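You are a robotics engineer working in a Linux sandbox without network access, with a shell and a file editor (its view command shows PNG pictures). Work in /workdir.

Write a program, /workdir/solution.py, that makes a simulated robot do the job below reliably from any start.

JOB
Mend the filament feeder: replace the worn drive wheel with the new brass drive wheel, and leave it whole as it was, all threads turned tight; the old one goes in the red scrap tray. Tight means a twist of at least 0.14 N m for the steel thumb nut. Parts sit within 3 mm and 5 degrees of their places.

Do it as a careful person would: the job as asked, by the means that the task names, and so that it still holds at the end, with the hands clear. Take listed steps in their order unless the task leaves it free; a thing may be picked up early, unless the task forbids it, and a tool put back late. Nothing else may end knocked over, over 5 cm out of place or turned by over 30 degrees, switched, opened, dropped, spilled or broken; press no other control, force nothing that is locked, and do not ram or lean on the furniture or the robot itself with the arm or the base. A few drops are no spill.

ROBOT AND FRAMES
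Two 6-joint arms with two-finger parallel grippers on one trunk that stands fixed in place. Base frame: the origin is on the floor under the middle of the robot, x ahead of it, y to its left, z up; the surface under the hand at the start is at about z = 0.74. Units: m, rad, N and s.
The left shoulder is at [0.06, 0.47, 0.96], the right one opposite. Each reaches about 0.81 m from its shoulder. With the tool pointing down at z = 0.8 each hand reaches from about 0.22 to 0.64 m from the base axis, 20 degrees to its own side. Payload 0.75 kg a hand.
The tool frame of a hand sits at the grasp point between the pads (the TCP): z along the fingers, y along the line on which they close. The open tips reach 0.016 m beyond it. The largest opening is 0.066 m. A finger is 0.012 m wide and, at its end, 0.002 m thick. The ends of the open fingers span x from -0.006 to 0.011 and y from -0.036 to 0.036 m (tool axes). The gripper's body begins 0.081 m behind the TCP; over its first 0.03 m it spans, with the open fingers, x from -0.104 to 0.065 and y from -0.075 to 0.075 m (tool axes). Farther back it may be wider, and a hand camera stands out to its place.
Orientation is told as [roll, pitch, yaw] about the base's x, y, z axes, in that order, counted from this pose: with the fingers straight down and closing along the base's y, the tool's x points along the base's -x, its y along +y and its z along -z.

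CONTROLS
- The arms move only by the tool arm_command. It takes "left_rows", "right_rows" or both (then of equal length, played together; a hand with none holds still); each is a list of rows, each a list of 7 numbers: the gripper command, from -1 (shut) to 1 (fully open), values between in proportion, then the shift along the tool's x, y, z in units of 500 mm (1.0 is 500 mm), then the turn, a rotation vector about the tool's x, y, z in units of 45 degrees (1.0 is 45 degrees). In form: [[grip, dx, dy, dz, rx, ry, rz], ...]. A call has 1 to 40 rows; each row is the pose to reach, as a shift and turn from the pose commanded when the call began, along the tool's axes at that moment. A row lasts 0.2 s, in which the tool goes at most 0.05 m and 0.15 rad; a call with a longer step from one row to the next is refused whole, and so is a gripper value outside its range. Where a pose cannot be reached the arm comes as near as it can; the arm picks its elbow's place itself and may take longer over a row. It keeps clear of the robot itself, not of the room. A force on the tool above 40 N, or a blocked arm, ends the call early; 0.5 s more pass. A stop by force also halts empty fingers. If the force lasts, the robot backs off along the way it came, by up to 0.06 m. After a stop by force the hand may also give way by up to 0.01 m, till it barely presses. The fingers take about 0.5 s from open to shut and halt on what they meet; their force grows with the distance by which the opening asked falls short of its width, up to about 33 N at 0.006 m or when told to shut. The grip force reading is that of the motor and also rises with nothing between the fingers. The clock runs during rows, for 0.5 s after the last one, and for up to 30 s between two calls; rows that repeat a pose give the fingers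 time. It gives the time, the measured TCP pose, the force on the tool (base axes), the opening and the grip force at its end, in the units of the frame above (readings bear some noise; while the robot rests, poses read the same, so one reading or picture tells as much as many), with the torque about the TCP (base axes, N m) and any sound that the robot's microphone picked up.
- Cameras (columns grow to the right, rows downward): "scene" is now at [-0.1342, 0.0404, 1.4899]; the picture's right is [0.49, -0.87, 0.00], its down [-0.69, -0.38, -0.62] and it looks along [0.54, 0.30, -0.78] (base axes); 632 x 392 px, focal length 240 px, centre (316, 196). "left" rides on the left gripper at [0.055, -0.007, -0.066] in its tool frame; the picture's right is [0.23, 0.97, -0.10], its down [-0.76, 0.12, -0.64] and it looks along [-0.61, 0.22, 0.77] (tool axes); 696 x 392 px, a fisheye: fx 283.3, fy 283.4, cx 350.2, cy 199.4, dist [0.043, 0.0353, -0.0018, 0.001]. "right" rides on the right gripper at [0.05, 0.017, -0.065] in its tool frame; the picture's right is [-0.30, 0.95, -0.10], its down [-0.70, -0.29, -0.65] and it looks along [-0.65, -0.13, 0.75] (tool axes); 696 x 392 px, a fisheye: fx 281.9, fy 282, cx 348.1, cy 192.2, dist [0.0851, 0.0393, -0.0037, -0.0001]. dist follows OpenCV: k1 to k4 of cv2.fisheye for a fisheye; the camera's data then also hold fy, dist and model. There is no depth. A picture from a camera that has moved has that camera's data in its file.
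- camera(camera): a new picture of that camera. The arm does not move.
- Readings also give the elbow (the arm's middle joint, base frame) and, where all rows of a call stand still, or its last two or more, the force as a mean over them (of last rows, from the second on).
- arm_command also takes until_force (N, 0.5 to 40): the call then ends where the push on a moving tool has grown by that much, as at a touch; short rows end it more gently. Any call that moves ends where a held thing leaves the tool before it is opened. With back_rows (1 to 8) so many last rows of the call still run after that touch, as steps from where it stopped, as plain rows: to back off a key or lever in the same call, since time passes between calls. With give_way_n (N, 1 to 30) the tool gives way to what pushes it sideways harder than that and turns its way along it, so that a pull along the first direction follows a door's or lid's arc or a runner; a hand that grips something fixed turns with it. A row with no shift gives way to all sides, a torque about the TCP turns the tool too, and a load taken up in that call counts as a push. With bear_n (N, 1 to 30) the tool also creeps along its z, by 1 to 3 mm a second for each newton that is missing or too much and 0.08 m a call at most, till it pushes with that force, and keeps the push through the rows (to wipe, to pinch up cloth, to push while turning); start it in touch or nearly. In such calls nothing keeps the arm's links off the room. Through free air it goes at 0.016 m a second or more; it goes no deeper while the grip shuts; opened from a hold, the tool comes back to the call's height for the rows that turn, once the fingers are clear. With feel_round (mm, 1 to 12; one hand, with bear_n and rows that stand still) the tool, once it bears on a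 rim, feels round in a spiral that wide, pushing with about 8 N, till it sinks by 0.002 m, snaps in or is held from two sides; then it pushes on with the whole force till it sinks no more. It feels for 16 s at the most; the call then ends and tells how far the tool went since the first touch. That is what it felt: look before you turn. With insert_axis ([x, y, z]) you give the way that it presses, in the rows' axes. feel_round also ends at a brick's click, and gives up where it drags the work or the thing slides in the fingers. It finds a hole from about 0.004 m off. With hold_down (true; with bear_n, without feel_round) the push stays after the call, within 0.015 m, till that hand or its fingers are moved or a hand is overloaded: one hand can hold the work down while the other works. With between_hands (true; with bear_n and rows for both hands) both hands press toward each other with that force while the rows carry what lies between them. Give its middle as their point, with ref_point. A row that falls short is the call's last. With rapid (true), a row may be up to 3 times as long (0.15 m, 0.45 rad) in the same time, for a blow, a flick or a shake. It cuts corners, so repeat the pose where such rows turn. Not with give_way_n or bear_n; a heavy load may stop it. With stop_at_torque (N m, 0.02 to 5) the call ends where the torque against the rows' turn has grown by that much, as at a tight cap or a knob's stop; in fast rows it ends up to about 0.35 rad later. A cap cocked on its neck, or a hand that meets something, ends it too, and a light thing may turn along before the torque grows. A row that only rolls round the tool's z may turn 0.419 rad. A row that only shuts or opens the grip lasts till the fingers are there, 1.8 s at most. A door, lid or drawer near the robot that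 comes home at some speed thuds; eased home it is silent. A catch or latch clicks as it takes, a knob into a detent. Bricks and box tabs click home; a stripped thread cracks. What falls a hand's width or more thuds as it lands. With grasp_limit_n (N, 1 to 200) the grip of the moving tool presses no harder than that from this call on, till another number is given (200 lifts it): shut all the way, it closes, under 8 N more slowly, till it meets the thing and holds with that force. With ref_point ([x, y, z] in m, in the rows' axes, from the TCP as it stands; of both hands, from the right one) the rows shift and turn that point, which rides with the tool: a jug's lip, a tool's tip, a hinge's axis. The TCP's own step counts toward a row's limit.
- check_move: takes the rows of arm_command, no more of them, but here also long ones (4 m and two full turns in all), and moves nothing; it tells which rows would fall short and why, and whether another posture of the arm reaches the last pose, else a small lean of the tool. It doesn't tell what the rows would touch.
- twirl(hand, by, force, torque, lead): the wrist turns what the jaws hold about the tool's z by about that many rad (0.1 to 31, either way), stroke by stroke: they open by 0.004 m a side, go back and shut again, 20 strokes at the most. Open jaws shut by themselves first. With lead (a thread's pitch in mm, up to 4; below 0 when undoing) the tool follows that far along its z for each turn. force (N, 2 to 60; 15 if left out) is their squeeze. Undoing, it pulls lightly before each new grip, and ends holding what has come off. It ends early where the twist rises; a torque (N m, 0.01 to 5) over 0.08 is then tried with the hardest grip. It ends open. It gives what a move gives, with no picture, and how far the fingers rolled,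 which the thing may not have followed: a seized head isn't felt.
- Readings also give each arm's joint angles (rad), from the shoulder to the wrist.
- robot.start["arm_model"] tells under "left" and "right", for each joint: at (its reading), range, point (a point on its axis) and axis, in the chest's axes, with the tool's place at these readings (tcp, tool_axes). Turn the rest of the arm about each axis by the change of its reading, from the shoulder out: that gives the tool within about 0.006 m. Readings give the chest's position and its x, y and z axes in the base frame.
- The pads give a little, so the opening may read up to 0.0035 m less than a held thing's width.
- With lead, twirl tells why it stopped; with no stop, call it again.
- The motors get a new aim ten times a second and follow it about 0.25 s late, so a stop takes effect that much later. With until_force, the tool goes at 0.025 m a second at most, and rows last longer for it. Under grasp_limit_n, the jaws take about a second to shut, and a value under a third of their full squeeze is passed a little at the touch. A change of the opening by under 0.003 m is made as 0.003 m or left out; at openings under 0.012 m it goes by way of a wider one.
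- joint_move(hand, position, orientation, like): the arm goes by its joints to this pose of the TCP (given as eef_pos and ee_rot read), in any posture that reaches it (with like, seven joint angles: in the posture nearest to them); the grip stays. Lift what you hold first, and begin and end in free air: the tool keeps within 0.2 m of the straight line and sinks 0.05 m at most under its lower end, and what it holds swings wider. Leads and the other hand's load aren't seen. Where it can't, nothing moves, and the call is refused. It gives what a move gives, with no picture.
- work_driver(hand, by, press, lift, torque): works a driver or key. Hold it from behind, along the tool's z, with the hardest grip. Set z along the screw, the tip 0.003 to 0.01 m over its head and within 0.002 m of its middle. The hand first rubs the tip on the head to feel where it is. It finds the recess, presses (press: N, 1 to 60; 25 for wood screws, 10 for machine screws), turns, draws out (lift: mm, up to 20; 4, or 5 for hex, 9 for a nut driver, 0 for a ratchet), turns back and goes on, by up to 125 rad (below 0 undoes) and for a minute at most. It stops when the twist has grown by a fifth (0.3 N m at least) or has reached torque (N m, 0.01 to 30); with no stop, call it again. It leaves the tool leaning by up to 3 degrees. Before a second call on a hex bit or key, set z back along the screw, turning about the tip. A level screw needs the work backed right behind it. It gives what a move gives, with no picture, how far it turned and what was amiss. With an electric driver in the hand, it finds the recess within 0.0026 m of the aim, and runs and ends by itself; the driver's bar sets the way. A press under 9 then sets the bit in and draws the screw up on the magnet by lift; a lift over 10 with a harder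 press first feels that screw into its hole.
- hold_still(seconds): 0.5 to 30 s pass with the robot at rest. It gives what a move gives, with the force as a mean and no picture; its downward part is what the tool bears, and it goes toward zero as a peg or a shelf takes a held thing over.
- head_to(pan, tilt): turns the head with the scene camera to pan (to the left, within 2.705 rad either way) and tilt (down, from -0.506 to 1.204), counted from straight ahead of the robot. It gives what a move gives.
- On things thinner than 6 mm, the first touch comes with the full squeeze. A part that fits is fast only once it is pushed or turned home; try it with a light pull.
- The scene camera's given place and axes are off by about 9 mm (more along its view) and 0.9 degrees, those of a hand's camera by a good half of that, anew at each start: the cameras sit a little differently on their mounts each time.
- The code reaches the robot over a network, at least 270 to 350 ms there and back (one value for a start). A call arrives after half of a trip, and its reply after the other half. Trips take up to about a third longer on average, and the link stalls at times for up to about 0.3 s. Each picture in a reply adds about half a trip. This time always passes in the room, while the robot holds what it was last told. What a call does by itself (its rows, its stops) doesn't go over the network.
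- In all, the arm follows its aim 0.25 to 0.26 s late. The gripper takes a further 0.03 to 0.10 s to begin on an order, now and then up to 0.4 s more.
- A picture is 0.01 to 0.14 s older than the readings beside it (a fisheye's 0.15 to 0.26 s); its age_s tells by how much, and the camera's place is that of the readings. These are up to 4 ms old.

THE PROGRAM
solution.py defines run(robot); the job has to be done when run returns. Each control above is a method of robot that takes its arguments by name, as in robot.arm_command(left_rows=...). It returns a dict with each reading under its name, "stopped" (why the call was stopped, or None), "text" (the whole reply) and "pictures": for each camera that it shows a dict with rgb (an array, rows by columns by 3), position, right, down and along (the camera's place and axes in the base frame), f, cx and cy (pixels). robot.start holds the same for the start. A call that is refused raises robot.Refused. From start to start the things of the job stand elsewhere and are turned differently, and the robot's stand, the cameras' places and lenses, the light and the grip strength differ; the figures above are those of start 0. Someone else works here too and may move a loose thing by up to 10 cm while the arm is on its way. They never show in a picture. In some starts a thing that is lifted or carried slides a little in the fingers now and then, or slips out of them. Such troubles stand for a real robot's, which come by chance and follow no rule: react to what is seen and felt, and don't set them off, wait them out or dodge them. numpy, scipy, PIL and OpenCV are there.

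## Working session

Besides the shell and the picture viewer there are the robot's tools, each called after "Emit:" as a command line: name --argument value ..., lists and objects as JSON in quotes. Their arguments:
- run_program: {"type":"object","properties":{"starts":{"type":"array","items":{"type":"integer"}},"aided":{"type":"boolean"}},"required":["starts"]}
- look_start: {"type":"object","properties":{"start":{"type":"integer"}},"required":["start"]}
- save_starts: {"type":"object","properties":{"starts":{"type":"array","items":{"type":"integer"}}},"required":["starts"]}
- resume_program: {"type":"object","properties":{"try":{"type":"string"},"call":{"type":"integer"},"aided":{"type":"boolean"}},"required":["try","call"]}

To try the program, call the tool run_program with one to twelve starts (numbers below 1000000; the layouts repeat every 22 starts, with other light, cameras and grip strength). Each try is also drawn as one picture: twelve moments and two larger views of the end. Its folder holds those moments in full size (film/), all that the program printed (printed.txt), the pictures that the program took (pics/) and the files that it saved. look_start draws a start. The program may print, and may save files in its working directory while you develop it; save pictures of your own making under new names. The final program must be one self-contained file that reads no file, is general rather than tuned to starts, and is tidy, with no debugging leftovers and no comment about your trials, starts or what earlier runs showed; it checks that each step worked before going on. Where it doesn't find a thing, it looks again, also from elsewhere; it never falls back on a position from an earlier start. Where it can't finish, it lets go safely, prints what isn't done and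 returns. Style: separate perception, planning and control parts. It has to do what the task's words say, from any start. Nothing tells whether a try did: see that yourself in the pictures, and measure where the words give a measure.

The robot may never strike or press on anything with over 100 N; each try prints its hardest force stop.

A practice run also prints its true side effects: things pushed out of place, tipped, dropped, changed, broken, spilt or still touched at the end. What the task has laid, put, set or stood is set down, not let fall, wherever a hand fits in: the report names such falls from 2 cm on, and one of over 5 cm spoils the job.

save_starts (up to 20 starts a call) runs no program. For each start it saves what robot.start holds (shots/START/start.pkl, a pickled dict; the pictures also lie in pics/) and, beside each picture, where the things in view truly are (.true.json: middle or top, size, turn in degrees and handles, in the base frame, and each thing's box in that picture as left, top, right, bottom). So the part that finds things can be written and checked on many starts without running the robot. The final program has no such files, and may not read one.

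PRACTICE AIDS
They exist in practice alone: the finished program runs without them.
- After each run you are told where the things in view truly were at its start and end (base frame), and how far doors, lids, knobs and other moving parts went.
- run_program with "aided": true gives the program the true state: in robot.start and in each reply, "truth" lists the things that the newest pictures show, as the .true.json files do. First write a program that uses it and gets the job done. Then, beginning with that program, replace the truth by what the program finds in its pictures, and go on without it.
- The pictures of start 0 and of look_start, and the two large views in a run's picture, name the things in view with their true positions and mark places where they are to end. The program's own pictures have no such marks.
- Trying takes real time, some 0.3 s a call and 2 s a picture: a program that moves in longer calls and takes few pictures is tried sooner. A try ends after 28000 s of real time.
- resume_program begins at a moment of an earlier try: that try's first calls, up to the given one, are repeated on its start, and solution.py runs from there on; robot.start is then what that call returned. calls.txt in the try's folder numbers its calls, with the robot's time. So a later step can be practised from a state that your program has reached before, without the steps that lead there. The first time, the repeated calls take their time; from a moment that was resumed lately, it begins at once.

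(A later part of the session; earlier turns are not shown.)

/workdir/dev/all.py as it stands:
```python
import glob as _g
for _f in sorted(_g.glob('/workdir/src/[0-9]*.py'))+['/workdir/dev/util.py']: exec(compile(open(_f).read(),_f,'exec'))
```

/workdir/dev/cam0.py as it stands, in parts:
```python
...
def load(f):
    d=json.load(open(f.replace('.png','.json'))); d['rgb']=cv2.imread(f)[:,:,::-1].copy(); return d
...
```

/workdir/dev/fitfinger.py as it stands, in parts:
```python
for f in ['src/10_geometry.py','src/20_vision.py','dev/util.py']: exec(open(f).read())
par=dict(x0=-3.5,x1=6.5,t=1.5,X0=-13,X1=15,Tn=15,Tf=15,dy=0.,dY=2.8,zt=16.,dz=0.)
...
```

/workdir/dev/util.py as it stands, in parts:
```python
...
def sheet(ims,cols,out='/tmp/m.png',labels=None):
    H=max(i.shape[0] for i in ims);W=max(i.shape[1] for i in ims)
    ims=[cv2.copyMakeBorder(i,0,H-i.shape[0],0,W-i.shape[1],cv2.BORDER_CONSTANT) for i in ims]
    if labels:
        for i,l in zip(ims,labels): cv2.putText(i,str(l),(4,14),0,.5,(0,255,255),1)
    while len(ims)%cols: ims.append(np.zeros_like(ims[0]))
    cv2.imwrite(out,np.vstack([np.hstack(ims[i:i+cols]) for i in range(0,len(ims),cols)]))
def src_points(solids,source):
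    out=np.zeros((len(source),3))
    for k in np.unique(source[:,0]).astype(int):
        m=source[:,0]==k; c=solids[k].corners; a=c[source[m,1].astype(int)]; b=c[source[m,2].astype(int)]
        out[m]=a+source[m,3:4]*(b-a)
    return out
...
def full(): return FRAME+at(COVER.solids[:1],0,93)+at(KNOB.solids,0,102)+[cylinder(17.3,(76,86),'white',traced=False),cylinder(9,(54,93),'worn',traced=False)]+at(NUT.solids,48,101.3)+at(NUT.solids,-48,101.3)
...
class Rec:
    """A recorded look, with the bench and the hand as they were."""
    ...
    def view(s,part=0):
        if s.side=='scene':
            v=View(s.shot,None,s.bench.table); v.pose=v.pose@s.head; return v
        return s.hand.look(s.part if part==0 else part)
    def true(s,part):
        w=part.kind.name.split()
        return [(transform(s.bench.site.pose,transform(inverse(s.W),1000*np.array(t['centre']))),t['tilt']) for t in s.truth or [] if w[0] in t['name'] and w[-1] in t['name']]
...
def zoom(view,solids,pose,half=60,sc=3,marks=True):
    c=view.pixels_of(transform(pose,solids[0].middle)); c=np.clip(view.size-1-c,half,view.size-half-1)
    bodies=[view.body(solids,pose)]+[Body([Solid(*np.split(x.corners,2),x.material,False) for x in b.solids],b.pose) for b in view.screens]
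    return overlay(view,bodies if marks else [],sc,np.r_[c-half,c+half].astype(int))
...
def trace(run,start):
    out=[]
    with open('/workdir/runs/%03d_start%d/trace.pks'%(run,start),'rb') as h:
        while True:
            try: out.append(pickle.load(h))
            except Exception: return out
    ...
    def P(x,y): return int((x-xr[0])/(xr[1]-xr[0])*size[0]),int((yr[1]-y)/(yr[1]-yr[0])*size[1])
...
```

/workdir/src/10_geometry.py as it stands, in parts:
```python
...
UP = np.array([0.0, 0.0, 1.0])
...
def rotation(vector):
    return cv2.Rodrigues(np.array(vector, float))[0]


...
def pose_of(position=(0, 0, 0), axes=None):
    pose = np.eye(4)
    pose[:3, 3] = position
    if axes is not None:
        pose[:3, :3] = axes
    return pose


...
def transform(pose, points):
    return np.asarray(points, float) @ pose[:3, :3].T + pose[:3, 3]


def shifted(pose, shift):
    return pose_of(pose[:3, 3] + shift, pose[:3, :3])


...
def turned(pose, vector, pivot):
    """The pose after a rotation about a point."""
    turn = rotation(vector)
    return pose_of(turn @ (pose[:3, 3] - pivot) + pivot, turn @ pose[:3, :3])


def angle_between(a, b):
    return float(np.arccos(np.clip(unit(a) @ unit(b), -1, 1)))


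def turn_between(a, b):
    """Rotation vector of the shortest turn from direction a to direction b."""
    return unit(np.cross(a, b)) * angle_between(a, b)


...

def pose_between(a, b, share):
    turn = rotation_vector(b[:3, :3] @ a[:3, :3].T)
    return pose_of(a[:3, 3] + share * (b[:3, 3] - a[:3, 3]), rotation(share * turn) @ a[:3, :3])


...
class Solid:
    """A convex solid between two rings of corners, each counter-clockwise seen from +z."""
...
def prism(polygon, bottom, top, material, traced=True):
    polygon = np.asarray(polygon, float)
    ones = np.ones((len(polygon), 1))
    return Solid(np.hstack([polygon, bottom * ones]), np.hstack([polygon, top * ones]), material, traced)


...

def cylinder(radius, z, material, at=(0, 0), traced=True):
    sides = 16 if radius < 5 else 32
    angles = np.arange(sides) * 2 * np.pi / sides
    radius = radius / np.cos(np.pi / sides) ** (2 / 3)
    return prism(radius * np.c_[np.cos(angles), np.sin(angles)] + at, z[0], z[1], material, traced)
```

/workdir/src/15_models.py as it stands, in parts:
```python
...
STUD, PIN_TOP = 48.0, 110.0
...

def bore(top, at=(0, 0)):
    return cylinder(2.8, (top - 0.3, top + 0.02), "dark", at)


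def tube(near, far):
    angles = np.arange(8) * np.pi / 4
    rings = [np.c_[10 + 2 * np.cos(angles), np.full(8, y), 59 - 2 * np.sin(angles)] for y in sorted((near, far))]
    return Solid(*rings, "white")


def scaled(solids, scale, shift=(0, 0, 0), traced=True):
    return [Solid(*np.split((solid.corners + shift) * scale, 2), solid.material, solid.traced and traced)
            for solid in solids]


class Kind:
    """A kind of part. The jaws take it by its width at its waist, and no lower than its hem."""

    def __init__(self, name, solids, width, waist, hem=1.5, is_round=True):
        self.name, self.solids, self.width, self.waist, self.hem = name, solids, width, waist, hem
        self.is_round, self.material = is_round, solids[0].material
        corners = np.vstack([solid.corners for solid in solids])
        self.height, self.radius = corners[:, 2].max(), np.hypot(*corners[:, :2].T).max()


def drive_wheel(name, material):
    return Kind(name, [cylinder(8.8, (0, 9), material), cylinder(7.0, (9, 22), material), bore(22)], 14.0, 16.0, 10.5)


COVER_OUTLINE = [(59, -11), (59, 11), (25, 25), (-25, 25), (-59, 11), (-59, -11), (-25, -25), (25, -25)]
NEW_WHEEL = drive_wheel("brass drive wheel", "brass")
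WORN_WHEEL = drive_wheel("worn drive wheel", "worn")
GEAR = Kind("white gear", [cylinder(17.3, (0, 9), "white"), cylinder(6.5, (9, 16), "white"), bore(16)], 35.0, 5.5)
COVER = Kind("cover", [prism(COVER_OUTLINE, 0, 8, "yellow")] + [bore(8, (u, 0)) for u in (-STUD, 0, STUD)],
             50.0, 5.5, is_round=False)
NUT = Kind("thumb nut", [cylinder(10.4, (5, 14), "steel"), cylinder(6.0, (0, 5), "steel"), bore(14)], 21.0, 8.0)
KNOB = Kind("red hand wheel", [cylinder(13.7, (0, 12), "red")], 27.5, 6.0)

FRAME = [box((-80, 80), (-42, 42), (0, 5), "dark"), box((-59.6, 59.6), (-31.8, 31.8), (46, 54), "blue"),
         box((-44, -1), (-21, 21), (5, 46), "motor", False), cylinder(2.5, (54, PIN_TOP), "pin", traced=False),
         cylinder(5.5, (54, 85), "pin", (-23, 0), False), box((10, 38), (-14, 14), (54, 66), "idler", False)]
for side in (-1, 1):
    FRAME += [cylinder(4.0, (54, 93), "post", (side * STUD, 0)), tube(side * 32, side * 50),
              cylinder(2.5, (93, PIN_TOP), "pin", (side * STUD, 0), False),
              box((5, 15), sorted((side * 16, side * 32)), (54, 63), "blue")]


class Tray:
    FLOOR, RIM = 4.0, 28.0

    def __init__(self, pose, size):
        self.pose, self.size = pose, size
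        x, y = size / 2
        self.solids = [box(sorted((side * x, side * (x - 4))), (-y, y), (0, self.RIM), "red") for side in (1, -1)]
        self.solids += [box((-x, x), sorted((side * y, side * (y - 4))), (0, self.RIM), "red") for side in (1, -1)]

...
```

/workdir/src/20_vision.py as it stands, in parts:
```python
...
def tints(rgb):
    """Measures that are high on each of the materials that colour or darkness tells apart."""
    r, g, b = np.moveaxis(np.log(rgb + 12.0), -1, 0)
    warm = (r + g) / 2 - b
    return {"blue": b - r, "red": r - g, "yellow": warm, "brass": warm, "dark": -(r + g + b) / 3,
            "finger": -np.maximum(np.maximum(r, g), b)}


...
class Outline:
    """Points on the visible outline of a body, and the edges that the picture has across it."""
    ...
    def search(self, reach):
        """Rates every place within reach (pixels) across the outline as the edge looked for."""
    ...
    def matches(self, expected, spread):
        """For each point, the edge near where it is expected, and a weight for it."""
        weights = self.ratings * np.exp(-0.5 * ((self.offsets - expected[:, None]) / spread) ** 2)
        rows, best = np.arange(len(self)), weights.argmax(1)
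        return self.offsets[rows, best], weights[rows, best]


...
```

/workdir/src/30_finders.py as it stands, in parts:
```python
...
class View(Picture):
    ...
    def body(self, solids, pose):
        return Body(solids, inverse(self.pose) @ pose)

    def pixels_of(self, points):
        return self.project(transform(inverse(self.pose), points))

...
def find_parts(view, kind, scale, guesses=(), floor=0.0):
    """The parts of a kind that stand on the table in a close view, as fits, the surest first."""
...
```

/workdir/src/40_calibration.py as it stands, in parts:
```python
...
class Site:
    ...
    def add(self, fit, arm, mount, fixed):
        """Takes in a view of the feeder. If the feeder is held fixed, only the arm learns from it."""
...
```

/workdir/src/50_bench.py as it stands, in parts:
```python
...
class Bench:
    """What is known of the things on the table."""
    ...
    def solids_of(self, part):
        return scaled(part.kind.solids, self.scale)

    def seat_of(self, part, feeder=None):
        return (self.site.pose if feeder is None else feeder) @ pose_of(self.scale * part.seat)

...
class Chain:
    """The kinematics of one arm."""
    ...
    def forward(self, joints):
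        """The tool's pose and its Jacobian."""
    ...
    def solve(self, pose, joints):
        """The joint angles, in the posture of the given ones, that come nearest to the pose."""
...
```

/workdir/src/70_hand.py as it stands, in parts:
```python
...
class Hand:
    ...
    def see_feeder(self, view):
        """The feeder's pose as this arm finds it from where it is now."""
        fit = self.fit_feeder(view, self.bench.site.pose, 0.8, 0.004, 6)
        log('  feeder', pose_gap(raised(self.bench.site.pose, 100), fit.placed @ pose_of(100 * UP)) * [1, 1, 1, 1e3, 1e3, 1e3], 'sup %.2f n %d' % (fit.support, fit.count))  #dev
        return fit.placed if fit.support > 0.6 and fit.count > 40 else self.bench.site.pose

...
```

Emit:
resume_program --try "021_start6" --call 274 --aided true

```text
start 6: the program ran to its end; ended at 700 s after 23 calls; force stops 0; side effects: ff cover is still touched; picture: runs/024_start6/film.png
truly, at the start (base frame, m): brass drive wheel middle [0.435, 0.005, 0.743], turned -95.0 degrees; white gear middle [0.496, 0.095, 0.811], turned -85.0 degrees; feeder cover middle [0.496, 0.095, 0.823], turned -85.0 degrees; steel thumb nut middle [0.492, 0.139, 0.834], turned 127.0 degrees; steel thumb nut middle [0.501, 0.05, 0.833], turned -85.0 degrees; red hand wheel middle [0.496, 0.095, 0.834], turned -85.0 degrees; worn drive wheel middle [0.496, 0.095, 0.793], turned -85.0 degrees; scrap top [0.409, -0.256, 0.736], turned 69.0 degrees; red scrap tray middle [0.409, -0.256, 0.745], turned 69.0 degrees
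truly, at the end (base frame, m): brass drive wheel middle [0.496, 0.095, 0.793], turned -164.0 degrees; white gear middle [0.496, 0.095, 0.811], turned -84.0 degrees; feeder cover middle [0.52, 0.277, 0.782], turned -15.0 degrees; steel thumb nut middle [0.411, 0.243, 0.739], turned 75.0 degrees; steel thumb nut middle [0.38, 0.113, 0.739], turned 145.0 degrees; red hand wheel middle [0.395, 0.177, 0.739], turned -120.0 degrees; worn drive wheel middle [0.429, -0.266, 0.747], turned -114.0 degrees; scrap top [0.409, -0.256, 0.736], turned 69.0 degrees; leaflet middle [0.75, 0.14, 0.871], turned -81.0 degrees; red scrap tray middle [0.409, -0.256, 0.745], turned 69.0 degrees
start 665.9 [524.8 277.5 775.5] 0.046 32.7 [0.5, 0.7, -1.2] None [] ([0.523, 0.276, 0.761], 0)
8 667.6 [522.5 278.  775.4] 0.046 32.7 [2.3, -0.9, -2.8] None [] ([0.521, 0.276, 0.761], 0)
3 669.2 [521.8 278.4 777.3] 0.046 33.2 [3.3, -1.7, -3.5] None [] ([0.52, 0.276, 0.763], 1)
3 670.9 [521.  278.7 778.8] 0.046 33.3 [1.7, -0.1, -4.1] None [] ([0.519, 0.277, 0.765], 1)
3 672.4 [521.1 278.4 782. ] 0.046 32.5 [0.8, 0.8, -3.9] None [] ([0.519, 0.277, 0.768], 1)
3 674.0 [520.8 278.8 784.5] 0.046 33.3 [0.7, -1.0, -2.1] None [] ([0.519, 0.277, 0.77], 1)
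3 675.6 [520.6 278.7 787.6] 0.046 33.3 [0.1, 0.1, -3.1] None [] ([0.519, 0.277, 0.773], 1)
3 677.3 [521.  278.7 789.8] 0.046 33.2 [-0.1, -0.5, -2.9] None [] ([0.519, 0.277, 0.775], 1)
3 679.0 [521.  278.5 792.9] 0.046 33.8 [0.8, 0.8, -3.2] None [] ([0.519, 0.277, 0.779], 1)
3 680.6 [521.5 278.5 796.4] 0.046 33.1 [0.9, -0.8, -3.4] None [] ([0.52, 0.277, 0.782], 1)
still 690.0 [521.5 278.5 796.4] 0.046 33.3 [0.0, -0.2, -3.3] None [] ([0.52, 0.277, 0.782], 1)
still 699.6 [521.5 278.5 796.5] 0.046 32.8 [-0.2, -0.6, -3.9] None [] ([0.52, 0.277, 0.782], 1)
```

```bash
cd /workdir && python - <<'E'
exec(open('dev/all.py').read())
for run,s in [(22,3),(22,10),(22,12)]:
    st=pickle.load(open('shots/%d/start.pkl'%s,'rb')); c=Chain(st,'left')
    T=[t for t in trace(run,s) if t['hand']=='left' and t['tag'] and t['tag'][0]==500]
    E=[];Q=[]
    for t in T:
        q=t['joints']; J=c.forward(q)[1]
        E.append(t['tag'][2]-q); Q.append(J[:3].T@t['force']/1000+J[3:].T@t['torque'])
    E=np.array(E);Q=np.array(Q)
    for k in range(6):
        p=np.polyfit(E[:,k],Q[:,k],1); print(s,k+1,'K %.1f c %.2f corr %.2f  sd e %.1f  mean e %.1f sd tau %.2f'%(-p[0],p[1],np.corrcoef(E[:,k],Q[:,k])[0,1],1e3*E[:,k].std(),1e3*E[:,k].mean(),Q[:,k].std()))
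E
grep -h "press" runs/021_start{2,4,6,8}/log.txt runs/020_start0/log.txt | cut -c1-80
```

```text
3 1 K 19.2 c 0.02 corr -0.30  sd e 4.3  mean e 1.2 sd tau 0.28
3 2 K 49.7 c -0.81 corr -0.79  sd e 12.6  mean e -19.7 sd tau 0.80
3 3 K 109.1 c -0.62 corr -0.66  sd e 5.7  mean e -6.7 sd tau 0.94
3 4 K 6.3 c -0.01 corr -0.09  sd e 1.7  mean e 0.2 sd tau 0.12
3 5 K 54.5 c -0.12 corr -0.36  sd e 3.8  mean e -2.3 sd tau 0.56
3 6 K 7.0 c -0.01 corr -0.62  sd e 4.2  mean e -0.7 sd tau 0.05
10 1 K 16.5 c 0.02 corr -0.30  sd e 4.2  mean e 0.3 sd tau 0.23
10 2 K 59.4 c -0.87 corr -0.81  sd e 11.4  mean e -16.3 sd tau 0.84
10 3 K 81.6 c -0.89 corr -0.62  sd e 6.9  mean e -10.7 sd tau 0.90
10 4 K -4.2 c 0.00 corr 0.08  sd e 2.1  mean e 1.1 sd tau 0.11
10 5 K 66.0 c -0.08 corr -0.41  sd e 3.2  mean e -0.5 sd tau 0.52
10 6 K 7.5 c -0.01 corr -0.80  sd e 5.2  mean e -0.7 sd tau 0.05
12 1 K 30.8 c -0.01 corr -0.54  sd e 5.2  mean e -0.0 sd tau 0.30
12 2 K 51.2 c -0.80 corr -0.80  sd e 12.3  mean e -17.5 sd tau 0.78
12 3 K 72.3 c -0.76 corr -0.45  sd e 5.4  mean e -9.1 sd tau 0.88
12 4 K 4.6 c -0.01 corr -0.07  sd e 2.0  mean e 0.6 sd tau 0.14
12 5 K 42.1 c -0.12 corr -0.29  sd e 3.9  mean e -0.2 sd tau 0.57
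12 6 K 5.6 c -0.01 corr -0.45  sd e 3.6  mean e 0.1 sd tau 0.05
  press 861.5 [-0.1  1.3 14.8] 
  press 861.2 [-1.1  1.4 16.3] 
  press 861.2 [-4.5  3.6 17.8] 
  press 861.2 [-7.1  6.  19.2] 
  press 861.2 [-6.1  5.6 21.1] 
  press 860.2 [-9.2  7.6 25.3] heard: snap
  press 853.0 [ 0.5 -0.1 13.8] 
  press 852.8 [-2.8  3.3 14.6] 
  press 852.8 [-2.4  2.5 18.8] 
  press 852.6 [-4.7  3.5 20.9] 
  press 852.4 [-5.1  4.5 24.4] 
  press 852.1 [-6.4  5.8 25.8] 
  press 851.5 [-11.9   8.4  27.4] heard: snap
  press 847.2 [-5.3  4.6  5.5] 
  press 847.0 [ 1.9 -1.6 12.6] 
  press 847.1 [ 1.2  0.5 14. ] 
  press 846.8 [-4.3  2.9 13.3] 
  press 846.8 [-4.   2.4 16.4] 
  press 846.9 [-4.   2.9 21. ] 
  press 846.0 [-5.1  4.9 20.9] 
  press 844.8 [-4.3  3.7 21.7] 
  press 844.1 [-5.8  3.3 22.4] 
  press 842.6 [-6.3  4.5 21.7] 
  press 842.6 [-4.1  4.5 28.1] 
  press 842.2 [-6.2  3.8 29.8] 
  press 842.1 [-8.2  5.4 32.8] heard: snap
  press 862.7 [-0.3  0.  15.4] 
  press 862.7 [-1.1  1.2 16.3] 
  press 862.4 [-2.9  2.4 19.6] 
  press 862.5 [-5.   3.6 23.3] 
  press 861.5 [-7.1  5.4 24. ] heard: snap
  press 861.4 [-4.4  2.2 10.4] 
  press 861.2 [-3.5  1.3 16.8] 
  press 861.2 [-4.9  2.6 20.3] 
  press 860.3 [-7.7  3.1 22.4] heard: snap
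```

```bash
cd /workdir && python - <<'E'
exec(open('dev/all.py').read())
import glob
ims=[];labs=[]
seen=set()
for run,s in [(21,4),(21,2)]:
  for f in sorted(glob.glob('runs/%03d_start%d/v*.pk'%(run,s))):
    d=pickle.load(open(f,'rb'))
    if d['side']!='left' or d['held'] is None or d['held'] in(3,2) or (s,d['held']) in seen: continue
    seen.add((s,d['held']))
    r=Rec(f); v=r.view(); S=r.bench.solids_of(r.part)
    ims.append(zoom(v,S,r.tool@r.hold,62,3)); labs.append((s,f[-7:]))
sheet(ims,5,labels=labs)
E
```

```text
(no output)
```

View /tmp/m.png

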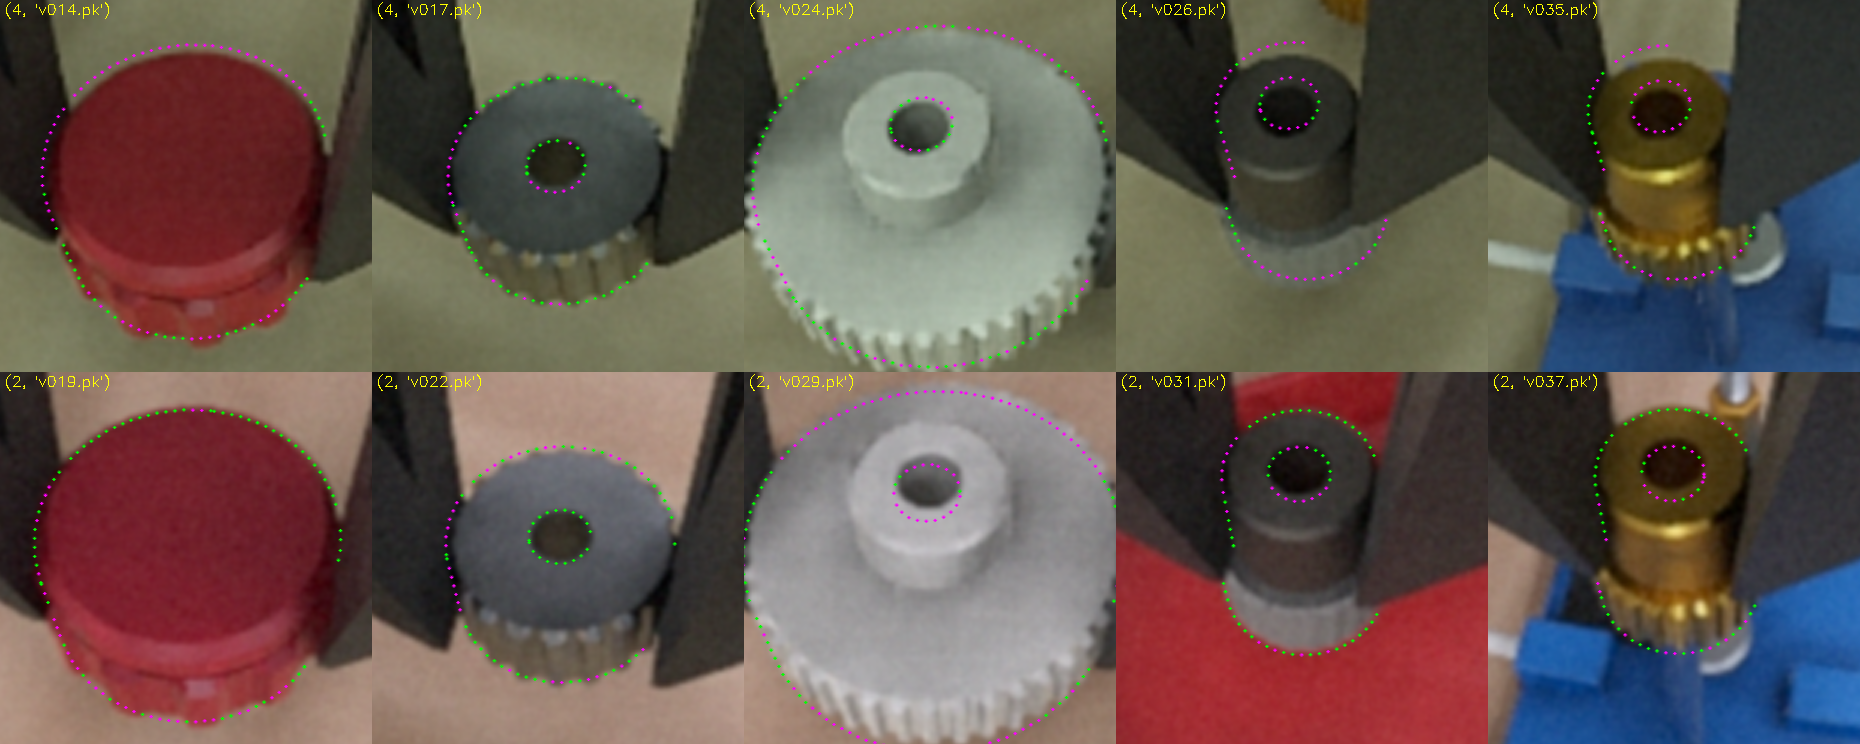

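```bash
cd /workdir && cat > dev/fitparts.py <<'E'
exec(open('dev/all.py').read())
import glob
VERBOSE=False
def cone(r,z,m,n=32):
    a=np.arange(n)*2*np.pi/n; k=1/np.cos(np.pi/n)**(2/3)
    return Solid(*[np.c_[k*rr*np.cos(a),k*rr*np.sin(a),np.full(n,zz)] for rr,zz in zip(r,z)],m)
def hole(r,top): return cone((r,r),(top-.3,top+.02),'dark',16)
def wheel(m): return lambda p:[cone((p[0],p[0]),(p[1],p[2]),m),cone((p[3],p[3]),(p[2],p[4]-.8),m),cone((p[3],p[5]),(p[4]-.8,p[4]),m),hole(p[6],p[4])]
M={'red hand wheel':(lambda p:[cone((p[0],p[0]),(p[1],p[2]),'red'),cone((p[3],p[3]),(p[2],p[4]-1.2),'red'),cone((p[3],p[5]),(p[4]-1.2,p[4]),'red')],[13.7,0,9,13,13,12]),
 'thumb nut':(lambda p:[cone((p[0],p[0]),(p[1],p[2]-.8),'steel'),cone((p[5],p[5]),(0,p[1]),'steel'),cone((p[0],p[3]),(p[2]-.8,p[2]),'steel'),hole(p[4],p[2])],[10.4,5,14,9.8,2.6,6]),
 'white gear':(lambda p:[cone((p[0],p[0]),(p[1],p[2]),'white'),cone((p[3],p[3]),(p[2],p[4]),'white'),hole(p[5],p[4])],[17.3,0,10,6.5,16,2.6]),
 'brass drive wheel':(wheel('brass'),[8.8,0,9,7,22,6.3,2.6]),'worn drive wheel':(wheel('worn'),[8.8,0,9,7,22,6.3,2.6])}
name=sys.argv[1]; build,p0=M[name]; p0=np.array(p0,float)
V=[]
for f in sorted(glob.glob('runs/02[01]_start*/v*.pk')):
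    d=pickle.load(open(f,'rb'))
    if d['side']!='left' or d['without'] is None or Bench().parts[d['without']].kind.name!=name: continue
    r=Rec(f); v=r.view(); P=r.part; k=r.bench.scale
    if P.place=='feeder':
        pose=r.bench.seat_of(P,r.hand.see_feeder(v))
        tr=[c for c,t in r.true(P) if np.linalg.norm((c-pose[:3,3])[:2])<3]
        if not tr: continue
        rise=tr[0][2]-pose[2,3]-k*{'red hand wheel':7}.get(name,P.kind.height/2)
        if rise>1.2 or P.rise: continue
        sd=[.4,.4,.4,.005,.005,.005]; ax=np.eye(3)
    elif P.place=='hand': pose=r.tool@r.hold; sd=[1,.6,1.2,.012,.012,.005]; ax=r.tool[:3,:3]
    else:
        fs=find_parts(v,P.kind,k,[P.pose] if P.pose is not None else [])
        fs=[x for x in fs if any(t==0 and np.linalg.norm((c-x.placed[:3,3])[:2])<5 and c[2]<x.placed[2,3]+13 for c,t in r.true(P))]
        if not fs: continue
        pose=fs[0].placed; sd=[5,5,.7,.008,.008,.005]; ax=np.eye(3)
    V.append(dict(v=v,pose=pose,sd=np.array(sd),ax=ax,k=k,x=np.zeros(6),place=P.place,f=f))
def P_(e,x): return shifted(turned(e['pose'],e['ax']@(x[3:]*e['sd'][3:]),transform(e['pose'],8*UP)),e['ax']@(x[:3]*e['sd'][:3]))
p=p0.copy()
for it,spread in enumerate([4,3,2,1.5,1.2,1.2]):
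    H=np.eye(len(p))/1.0**2; g=(p0-p)/1.0**2; keep=[]
    for e in V:
        v=e['v']; S=scaled(build(p),e['k']); o=Outline(v,v.body(S,P_(e,e['x'])),v.screens,4.)
        if len(o)<8: continue
        o.search(8); f,w=o.matches(np.zeros(len(o)),spread); e['sup']=((abs(f)<1.2)&(w>.1)).mean()
        def res(p,x): return ((v.pixels_of(transform(P_(e,x),e['k']*src_points(build(p),o.source)))-o.pixels)*o.normals).sum(1)
        r0=res(p,e['x']); A=np.array([(res(p+.01*d,e['x'])-r0)/.01 for d in np.eye(len(p))]).T; B=np.array([(res(p,e['x']+.01*d)-r0)/.01 for d in np.eye(6)]).T
        w=w*.5; BB=np.linalg.inv(B.T@(B*w[:,None])+np.eye(6)); AB=A.T@(B*w[:,None]); gb=B.T@(w*(f-r0))-e['x']
        H+=A.T@(A*w[:,None])-AB@BB@AB.T; g+=A.T@(w*(f-r0))-AB@BB@gb; keep.append((e,BB,AB,gb))
    dp=np.linalg.solve(H,g)*(it>0); p+=dp
    for e,BB,AB,gb in keep: e['x']+=BB@(gb-AB.T@dp)
print(name,len(V),p,'+-',np.sqrt(np.diag(np.linalg.inv(H))))
for pl in('feeder','hand','table','lost'):
    E=[e for e in V if e['place']==pl and 'sup' in e]
    if E: print('  ',pl,len(E),'sup %.2f min %.2f'%(np.mean([e['sup'] for e in E]),min(e['sup'] for e in E)),'mean',np.mean([e['x']*e['sd'] for e in E],0)[:3],'sd',np.std([e['x']*e['sd'] for e in E],0)[:3])
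E
(for n in 'red hand wheel' 'white gear' 'worn drive wheel'; do python dev/fitparts.py "$n"; done > /tmp/a.txt) & for n in 'thumb nut' 'brass drive wheel'; do python dev/fitparts.py "$n"; done; wait; cat /tmp/a.txt
```

```text
thumb nut 91 [10.32  4.21 14.52  9.94  2.69  6.  ] +- [0.02 0.16 0.14 0.04 0.02 1.  ]
   feeder 32 sup 0.87 min 0.53 mean [-0.05 -0.09  0.09] sd [0.19 0.17 0.14]
   hand 38 sup 0.88 min 0.72 mean [-0.33 -0.01  0.69] sd [0.5  0.13 0.45]
   table 18 sup 0.72 min 0.29 mean [-0.15 -0.01  0.01] sd [0.15 0.09 0.16]
   lost 3 sup 0.58 min 0.33 mean [-0.85  0.29 -0.03] sd [0.67 0.21 0.04]
brass drive wheel 42 [ 9.08  1.72  9.74  6.85 22.98  6.    2.65] +- [0.04 0.36 0.41 0.04 0.3  0.27 0.04]
   feeder 7 sup 0.85 min 0.73 mean [ 0.27 -0.21  0.08] sd [0.18 0.21 0.06]
   hand 12 sup 0.88 min 0.67 mean [ 0.04 -0.16  0.01] sd [0.5  0.21 0.43]
   table 13 sup 0.92 min 0.72 mean [-0.18  0.25  0.06] sd [0.33 0.32 0.18]
   lost 10 sup 0.94 min 0.82 mean [-0.14  0.16 -0.08] sd [0.17 0.18 0.1 ]
red hand wheel 43 [14.28  1.4   8.65 13.47 13.63 12.59] +- [0.04 0.21 0.28 0.04 0.18 0.07]
   feeder 18 sup 0.91 min 0.87 mean [ 0.03 -0.01  0.05] sd [0.13 0.06 0.1 ]
   hand 20 sup 0.81 min 0.72 mean [-0.09 -0.03  0.27] sd [0.31 0.14 0.65]
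   table 5 sup 0.93 min 0.89 mean [ 0.03 -0.08 -0.05] sd [0.11 0.15 0.26]
white gear 37 [17.82  1.91  8.64  6.5  16.88  2.66] +- [0.05 0.28 0.24 1.   0.23 0.03]
   feeder 15 sup 0.92 min 0.88 mean [0.21 0.03 0.12] sd [0.15 0.14 0.09]
   hand 15 sup 0.77 min 0.43 mean [ 0.08 -0.02  0.38] sd [0.6  0.19 0.45]
   table 7 sup 0.83 min 0.75 mean [-0.13  0.   -0.43] sd [0.17 0.08 0.29]
worn drive wheel 17 [ 9.08  1.01  9.76  6.73 22.65  6.38  2.7 ] +- [0.07 0.49 0.64 0.06 0.36 0.1  0.05]
   feeder 7 sup 0.97 min 0.91 mean [ 0.05 -0.18  0.08] sd [0.21 0.06 0.03]
   hand 7 sup 0.92 min 0.80 mean [-0.05  0.05  0.26] sd [0.57 0.08 0.48]
```

```bash
cd /workdir && cp -r src /tmp/src_v1 && python - <<'E'
import re
def sub(path, old, new, count=1):
    s=open(path).read()
    assert old in s, (path, old[:60])
    open(path,'w').write(s.replace(old,new,count))
g='src/10_geometry.py'
s=open(g).read()
s=s[:s.index('def cylinder(')]+'''def cylinder(radius, z, material, at=(0, 0), traced=True):
    """An upright cylinder or, with a radius for each end, a cone."""
    sides = 16 if np.max(radius) < 5 else 32
    angles = np.arange(sides) * 2 * np.pi / sides
    circle = np.c_[np.cos(angles), np.sin(angles)] / np.cos(np.pi / sides) ** (2 / 3)
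    rings = [np.c_[r * circle + at, np.full(sides, height)] for r, height in zip(np.broadcast_to(radius, 2), z)]
    return Solid(*rings, material, traced)
'''
s=s.replace('''def turn_between(a, b):''','''def tilt_of(pose):
    return angle_between(pose[:3, 2], UP)


def turn_between(a, b):''')
s=s.replace('''def pose_between(a, b, share):''','''def level_distance(a, b):
    return np.linalg.norm((np.asarray(a) - b)[..., :2], axis=-1)


def pose_between(a, b, share):''')
open(g,'w').write(s)

m='src/15_models.py'
s=open(m).read()
a=s.index('def bore('); b=s.index('def tube(')
s=s[:a]+'''def bore(*faces, at=(0, 0)):
    """The dark mouths of a hole in faces at the given heights."""
    return [cylinder(2.7, (z - 0.05, z + 0.05), "hole", at) for z in faces]


'''+s[b:]
a=s.index('class Kind:'); b=s.index('FRAME = ')
s=s[:a]+'''class Kind:
    """A kind of part, known by the colour of its first solid.

    While it stands upright, the jaws take it at its waist and no lower than its hem. They may close
    on any of its widths. On a level floor it comes to rest at one of its tilts.
    """

    def __init__(self, name, solids, widths, waist, hem=1.0, tilts=(0.0,)):
        self.name, self.solids, self.widths, self.waist, self.hem, self.tilts = name, solids, widths, waist, hem, tilts
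        self.material, self.is_round = solids[0].material, len(tilts) > 1
        self.corners = np.vstack([solid.corners for solid in solids if solid.material != "hole"])
        self.height, self.radius = self.corners[:, 2].max(), np.hypot(*self.corners[:, :2].T).max()

    def resting(self, tilt, scale):
        """Its pose on the floor over the origin, with its top tilted toward x."""
        axes = rotation((0, tilt, 0))
        return pose_of(-scale * np.array([axes[0, 2] * self.height / 2, 0, (self.corners @ axes[2]).min()]), axes)

    def spins_freely(self, tilt):
        return self.is_round and abs(np.sin(tilt)) < 0.1


def drive_wheel(name, material):
    solids = [cylinder(9.0, (1, 9.5), material), cylinder((8.0, 9.0), (0, 1), material),
              cylinder(6.8, (9.5, 21.8), material), cylinder((6.8, 6.2), (21.8, 22.6), material), *bore(0, 22.6)]
    return Kind(name, solids, (14.0, 18.0), 16.0, 11.0, (0.0, 1.72, np.pi))


NEW_WHEEL = drive_wheel("brass drive wheel", "brass")
WORN_WHEEL = drive_wheel("worn drive wheel", "worn")
GEAR = Kind("white gear", [cylinder(17.8, (1.5, 8.8), "white"), cylinder((16.3, 17.8), (0, 1.5), "white"),
                           cylinder(6.5, (8.8, 16.6), "white"), *bore(0, 16.6)],
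            (34.5,), 5.2, tilts=(0.0, np.pi / 2, 2.55, np.pi))
NUT = Kind("thumb nut", [cylinder((10.35, 9.9), (13.6, 14.4), "steel"), cylinder(10.35, (4.5, 13.6), "knurl"),
                         cylinder(6.0, (0, 4.5), "knurl"), *bore(0, 14.4)],
           (21.0,), 8.0, tilts=(0.0, 0.82, np.pi / 2, np.pi))
KNOB = Kind("red hand wheel", [cylinder(13.45, (0, 12.4), "red"), cylinder(14.2, (1.3, 8.7), "red"),
                               cylinder((13.45, 12.6), (12.4, 13.6), "red"), *bore(0)],
            (27.5,), 6.0, tilts=(0.0, np.pi / 2, np.pi))
COVER_OUTLINE = [(59, -11), (59, 11), (25, 25), (-25, 25), (-59, 11), (-59, -11), (-25, -25), (25, -25)]
COVER = Kind("cover", [prism(COVER_OUTLINE, 0, 8, "yellow")] + [bore(8, at=(u, 0))[0] for u in (-STUD, 0, STUD)],
             (50.0,), 4.7, 0.5)

'''+s[b:]
open(m,'w').write(s)
sub('src/20_vision.py','''    warm = (r + g) / 2 - b
    return {"blue": b - r, "red": r - g, "yellow": warm, "brass": warm, "dark": -(r + g + b) / 3,
            "finger": -np.maximum(np.maximum(r, g), b)}''','''    warm, dark = (r + g) / 2 - b, -(r + g + b) / 3
    return {"blue": b - r, "red": r - g, "yellow": warm, "brass": warm, "dark": dark, "hole": dark,
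            "finger": -np.maximum(np.maximum(r, g), b)}''')
E
grep -h "pull" runs/021_start*/log.txt | awk '$NF>23 && $NF<28' | awk '{print $2,$3,$(NF-2)}' | tr '\n' ';'
```

```text
7 0.4 -17.3];12 10.2 -3.2];7 -0.0 -6.7];12 -0.1 -14.1];17 11.3 ];7 0.1 -17.5];12 10.9 -2.2];7 0.2 ];12 0.2 -20.3];17 11.7 ];7 -0.0 -13.5];12 7.9 -2.5];7 8.6 -3.1];7 0.3 -15.4];12 0.4 -19.5];17 11.3 -3.8];7 4.5 -2.2];7 -0.0 -8.9];12 8.2 -2.4];7 0.3 -17.3];12 9.4 -2.9];7 0.2 -17.4];12 10.4 -2.4];7 -0.2 -8.3];12 -0.1 -13.7];17 11.3 -2.6];
```

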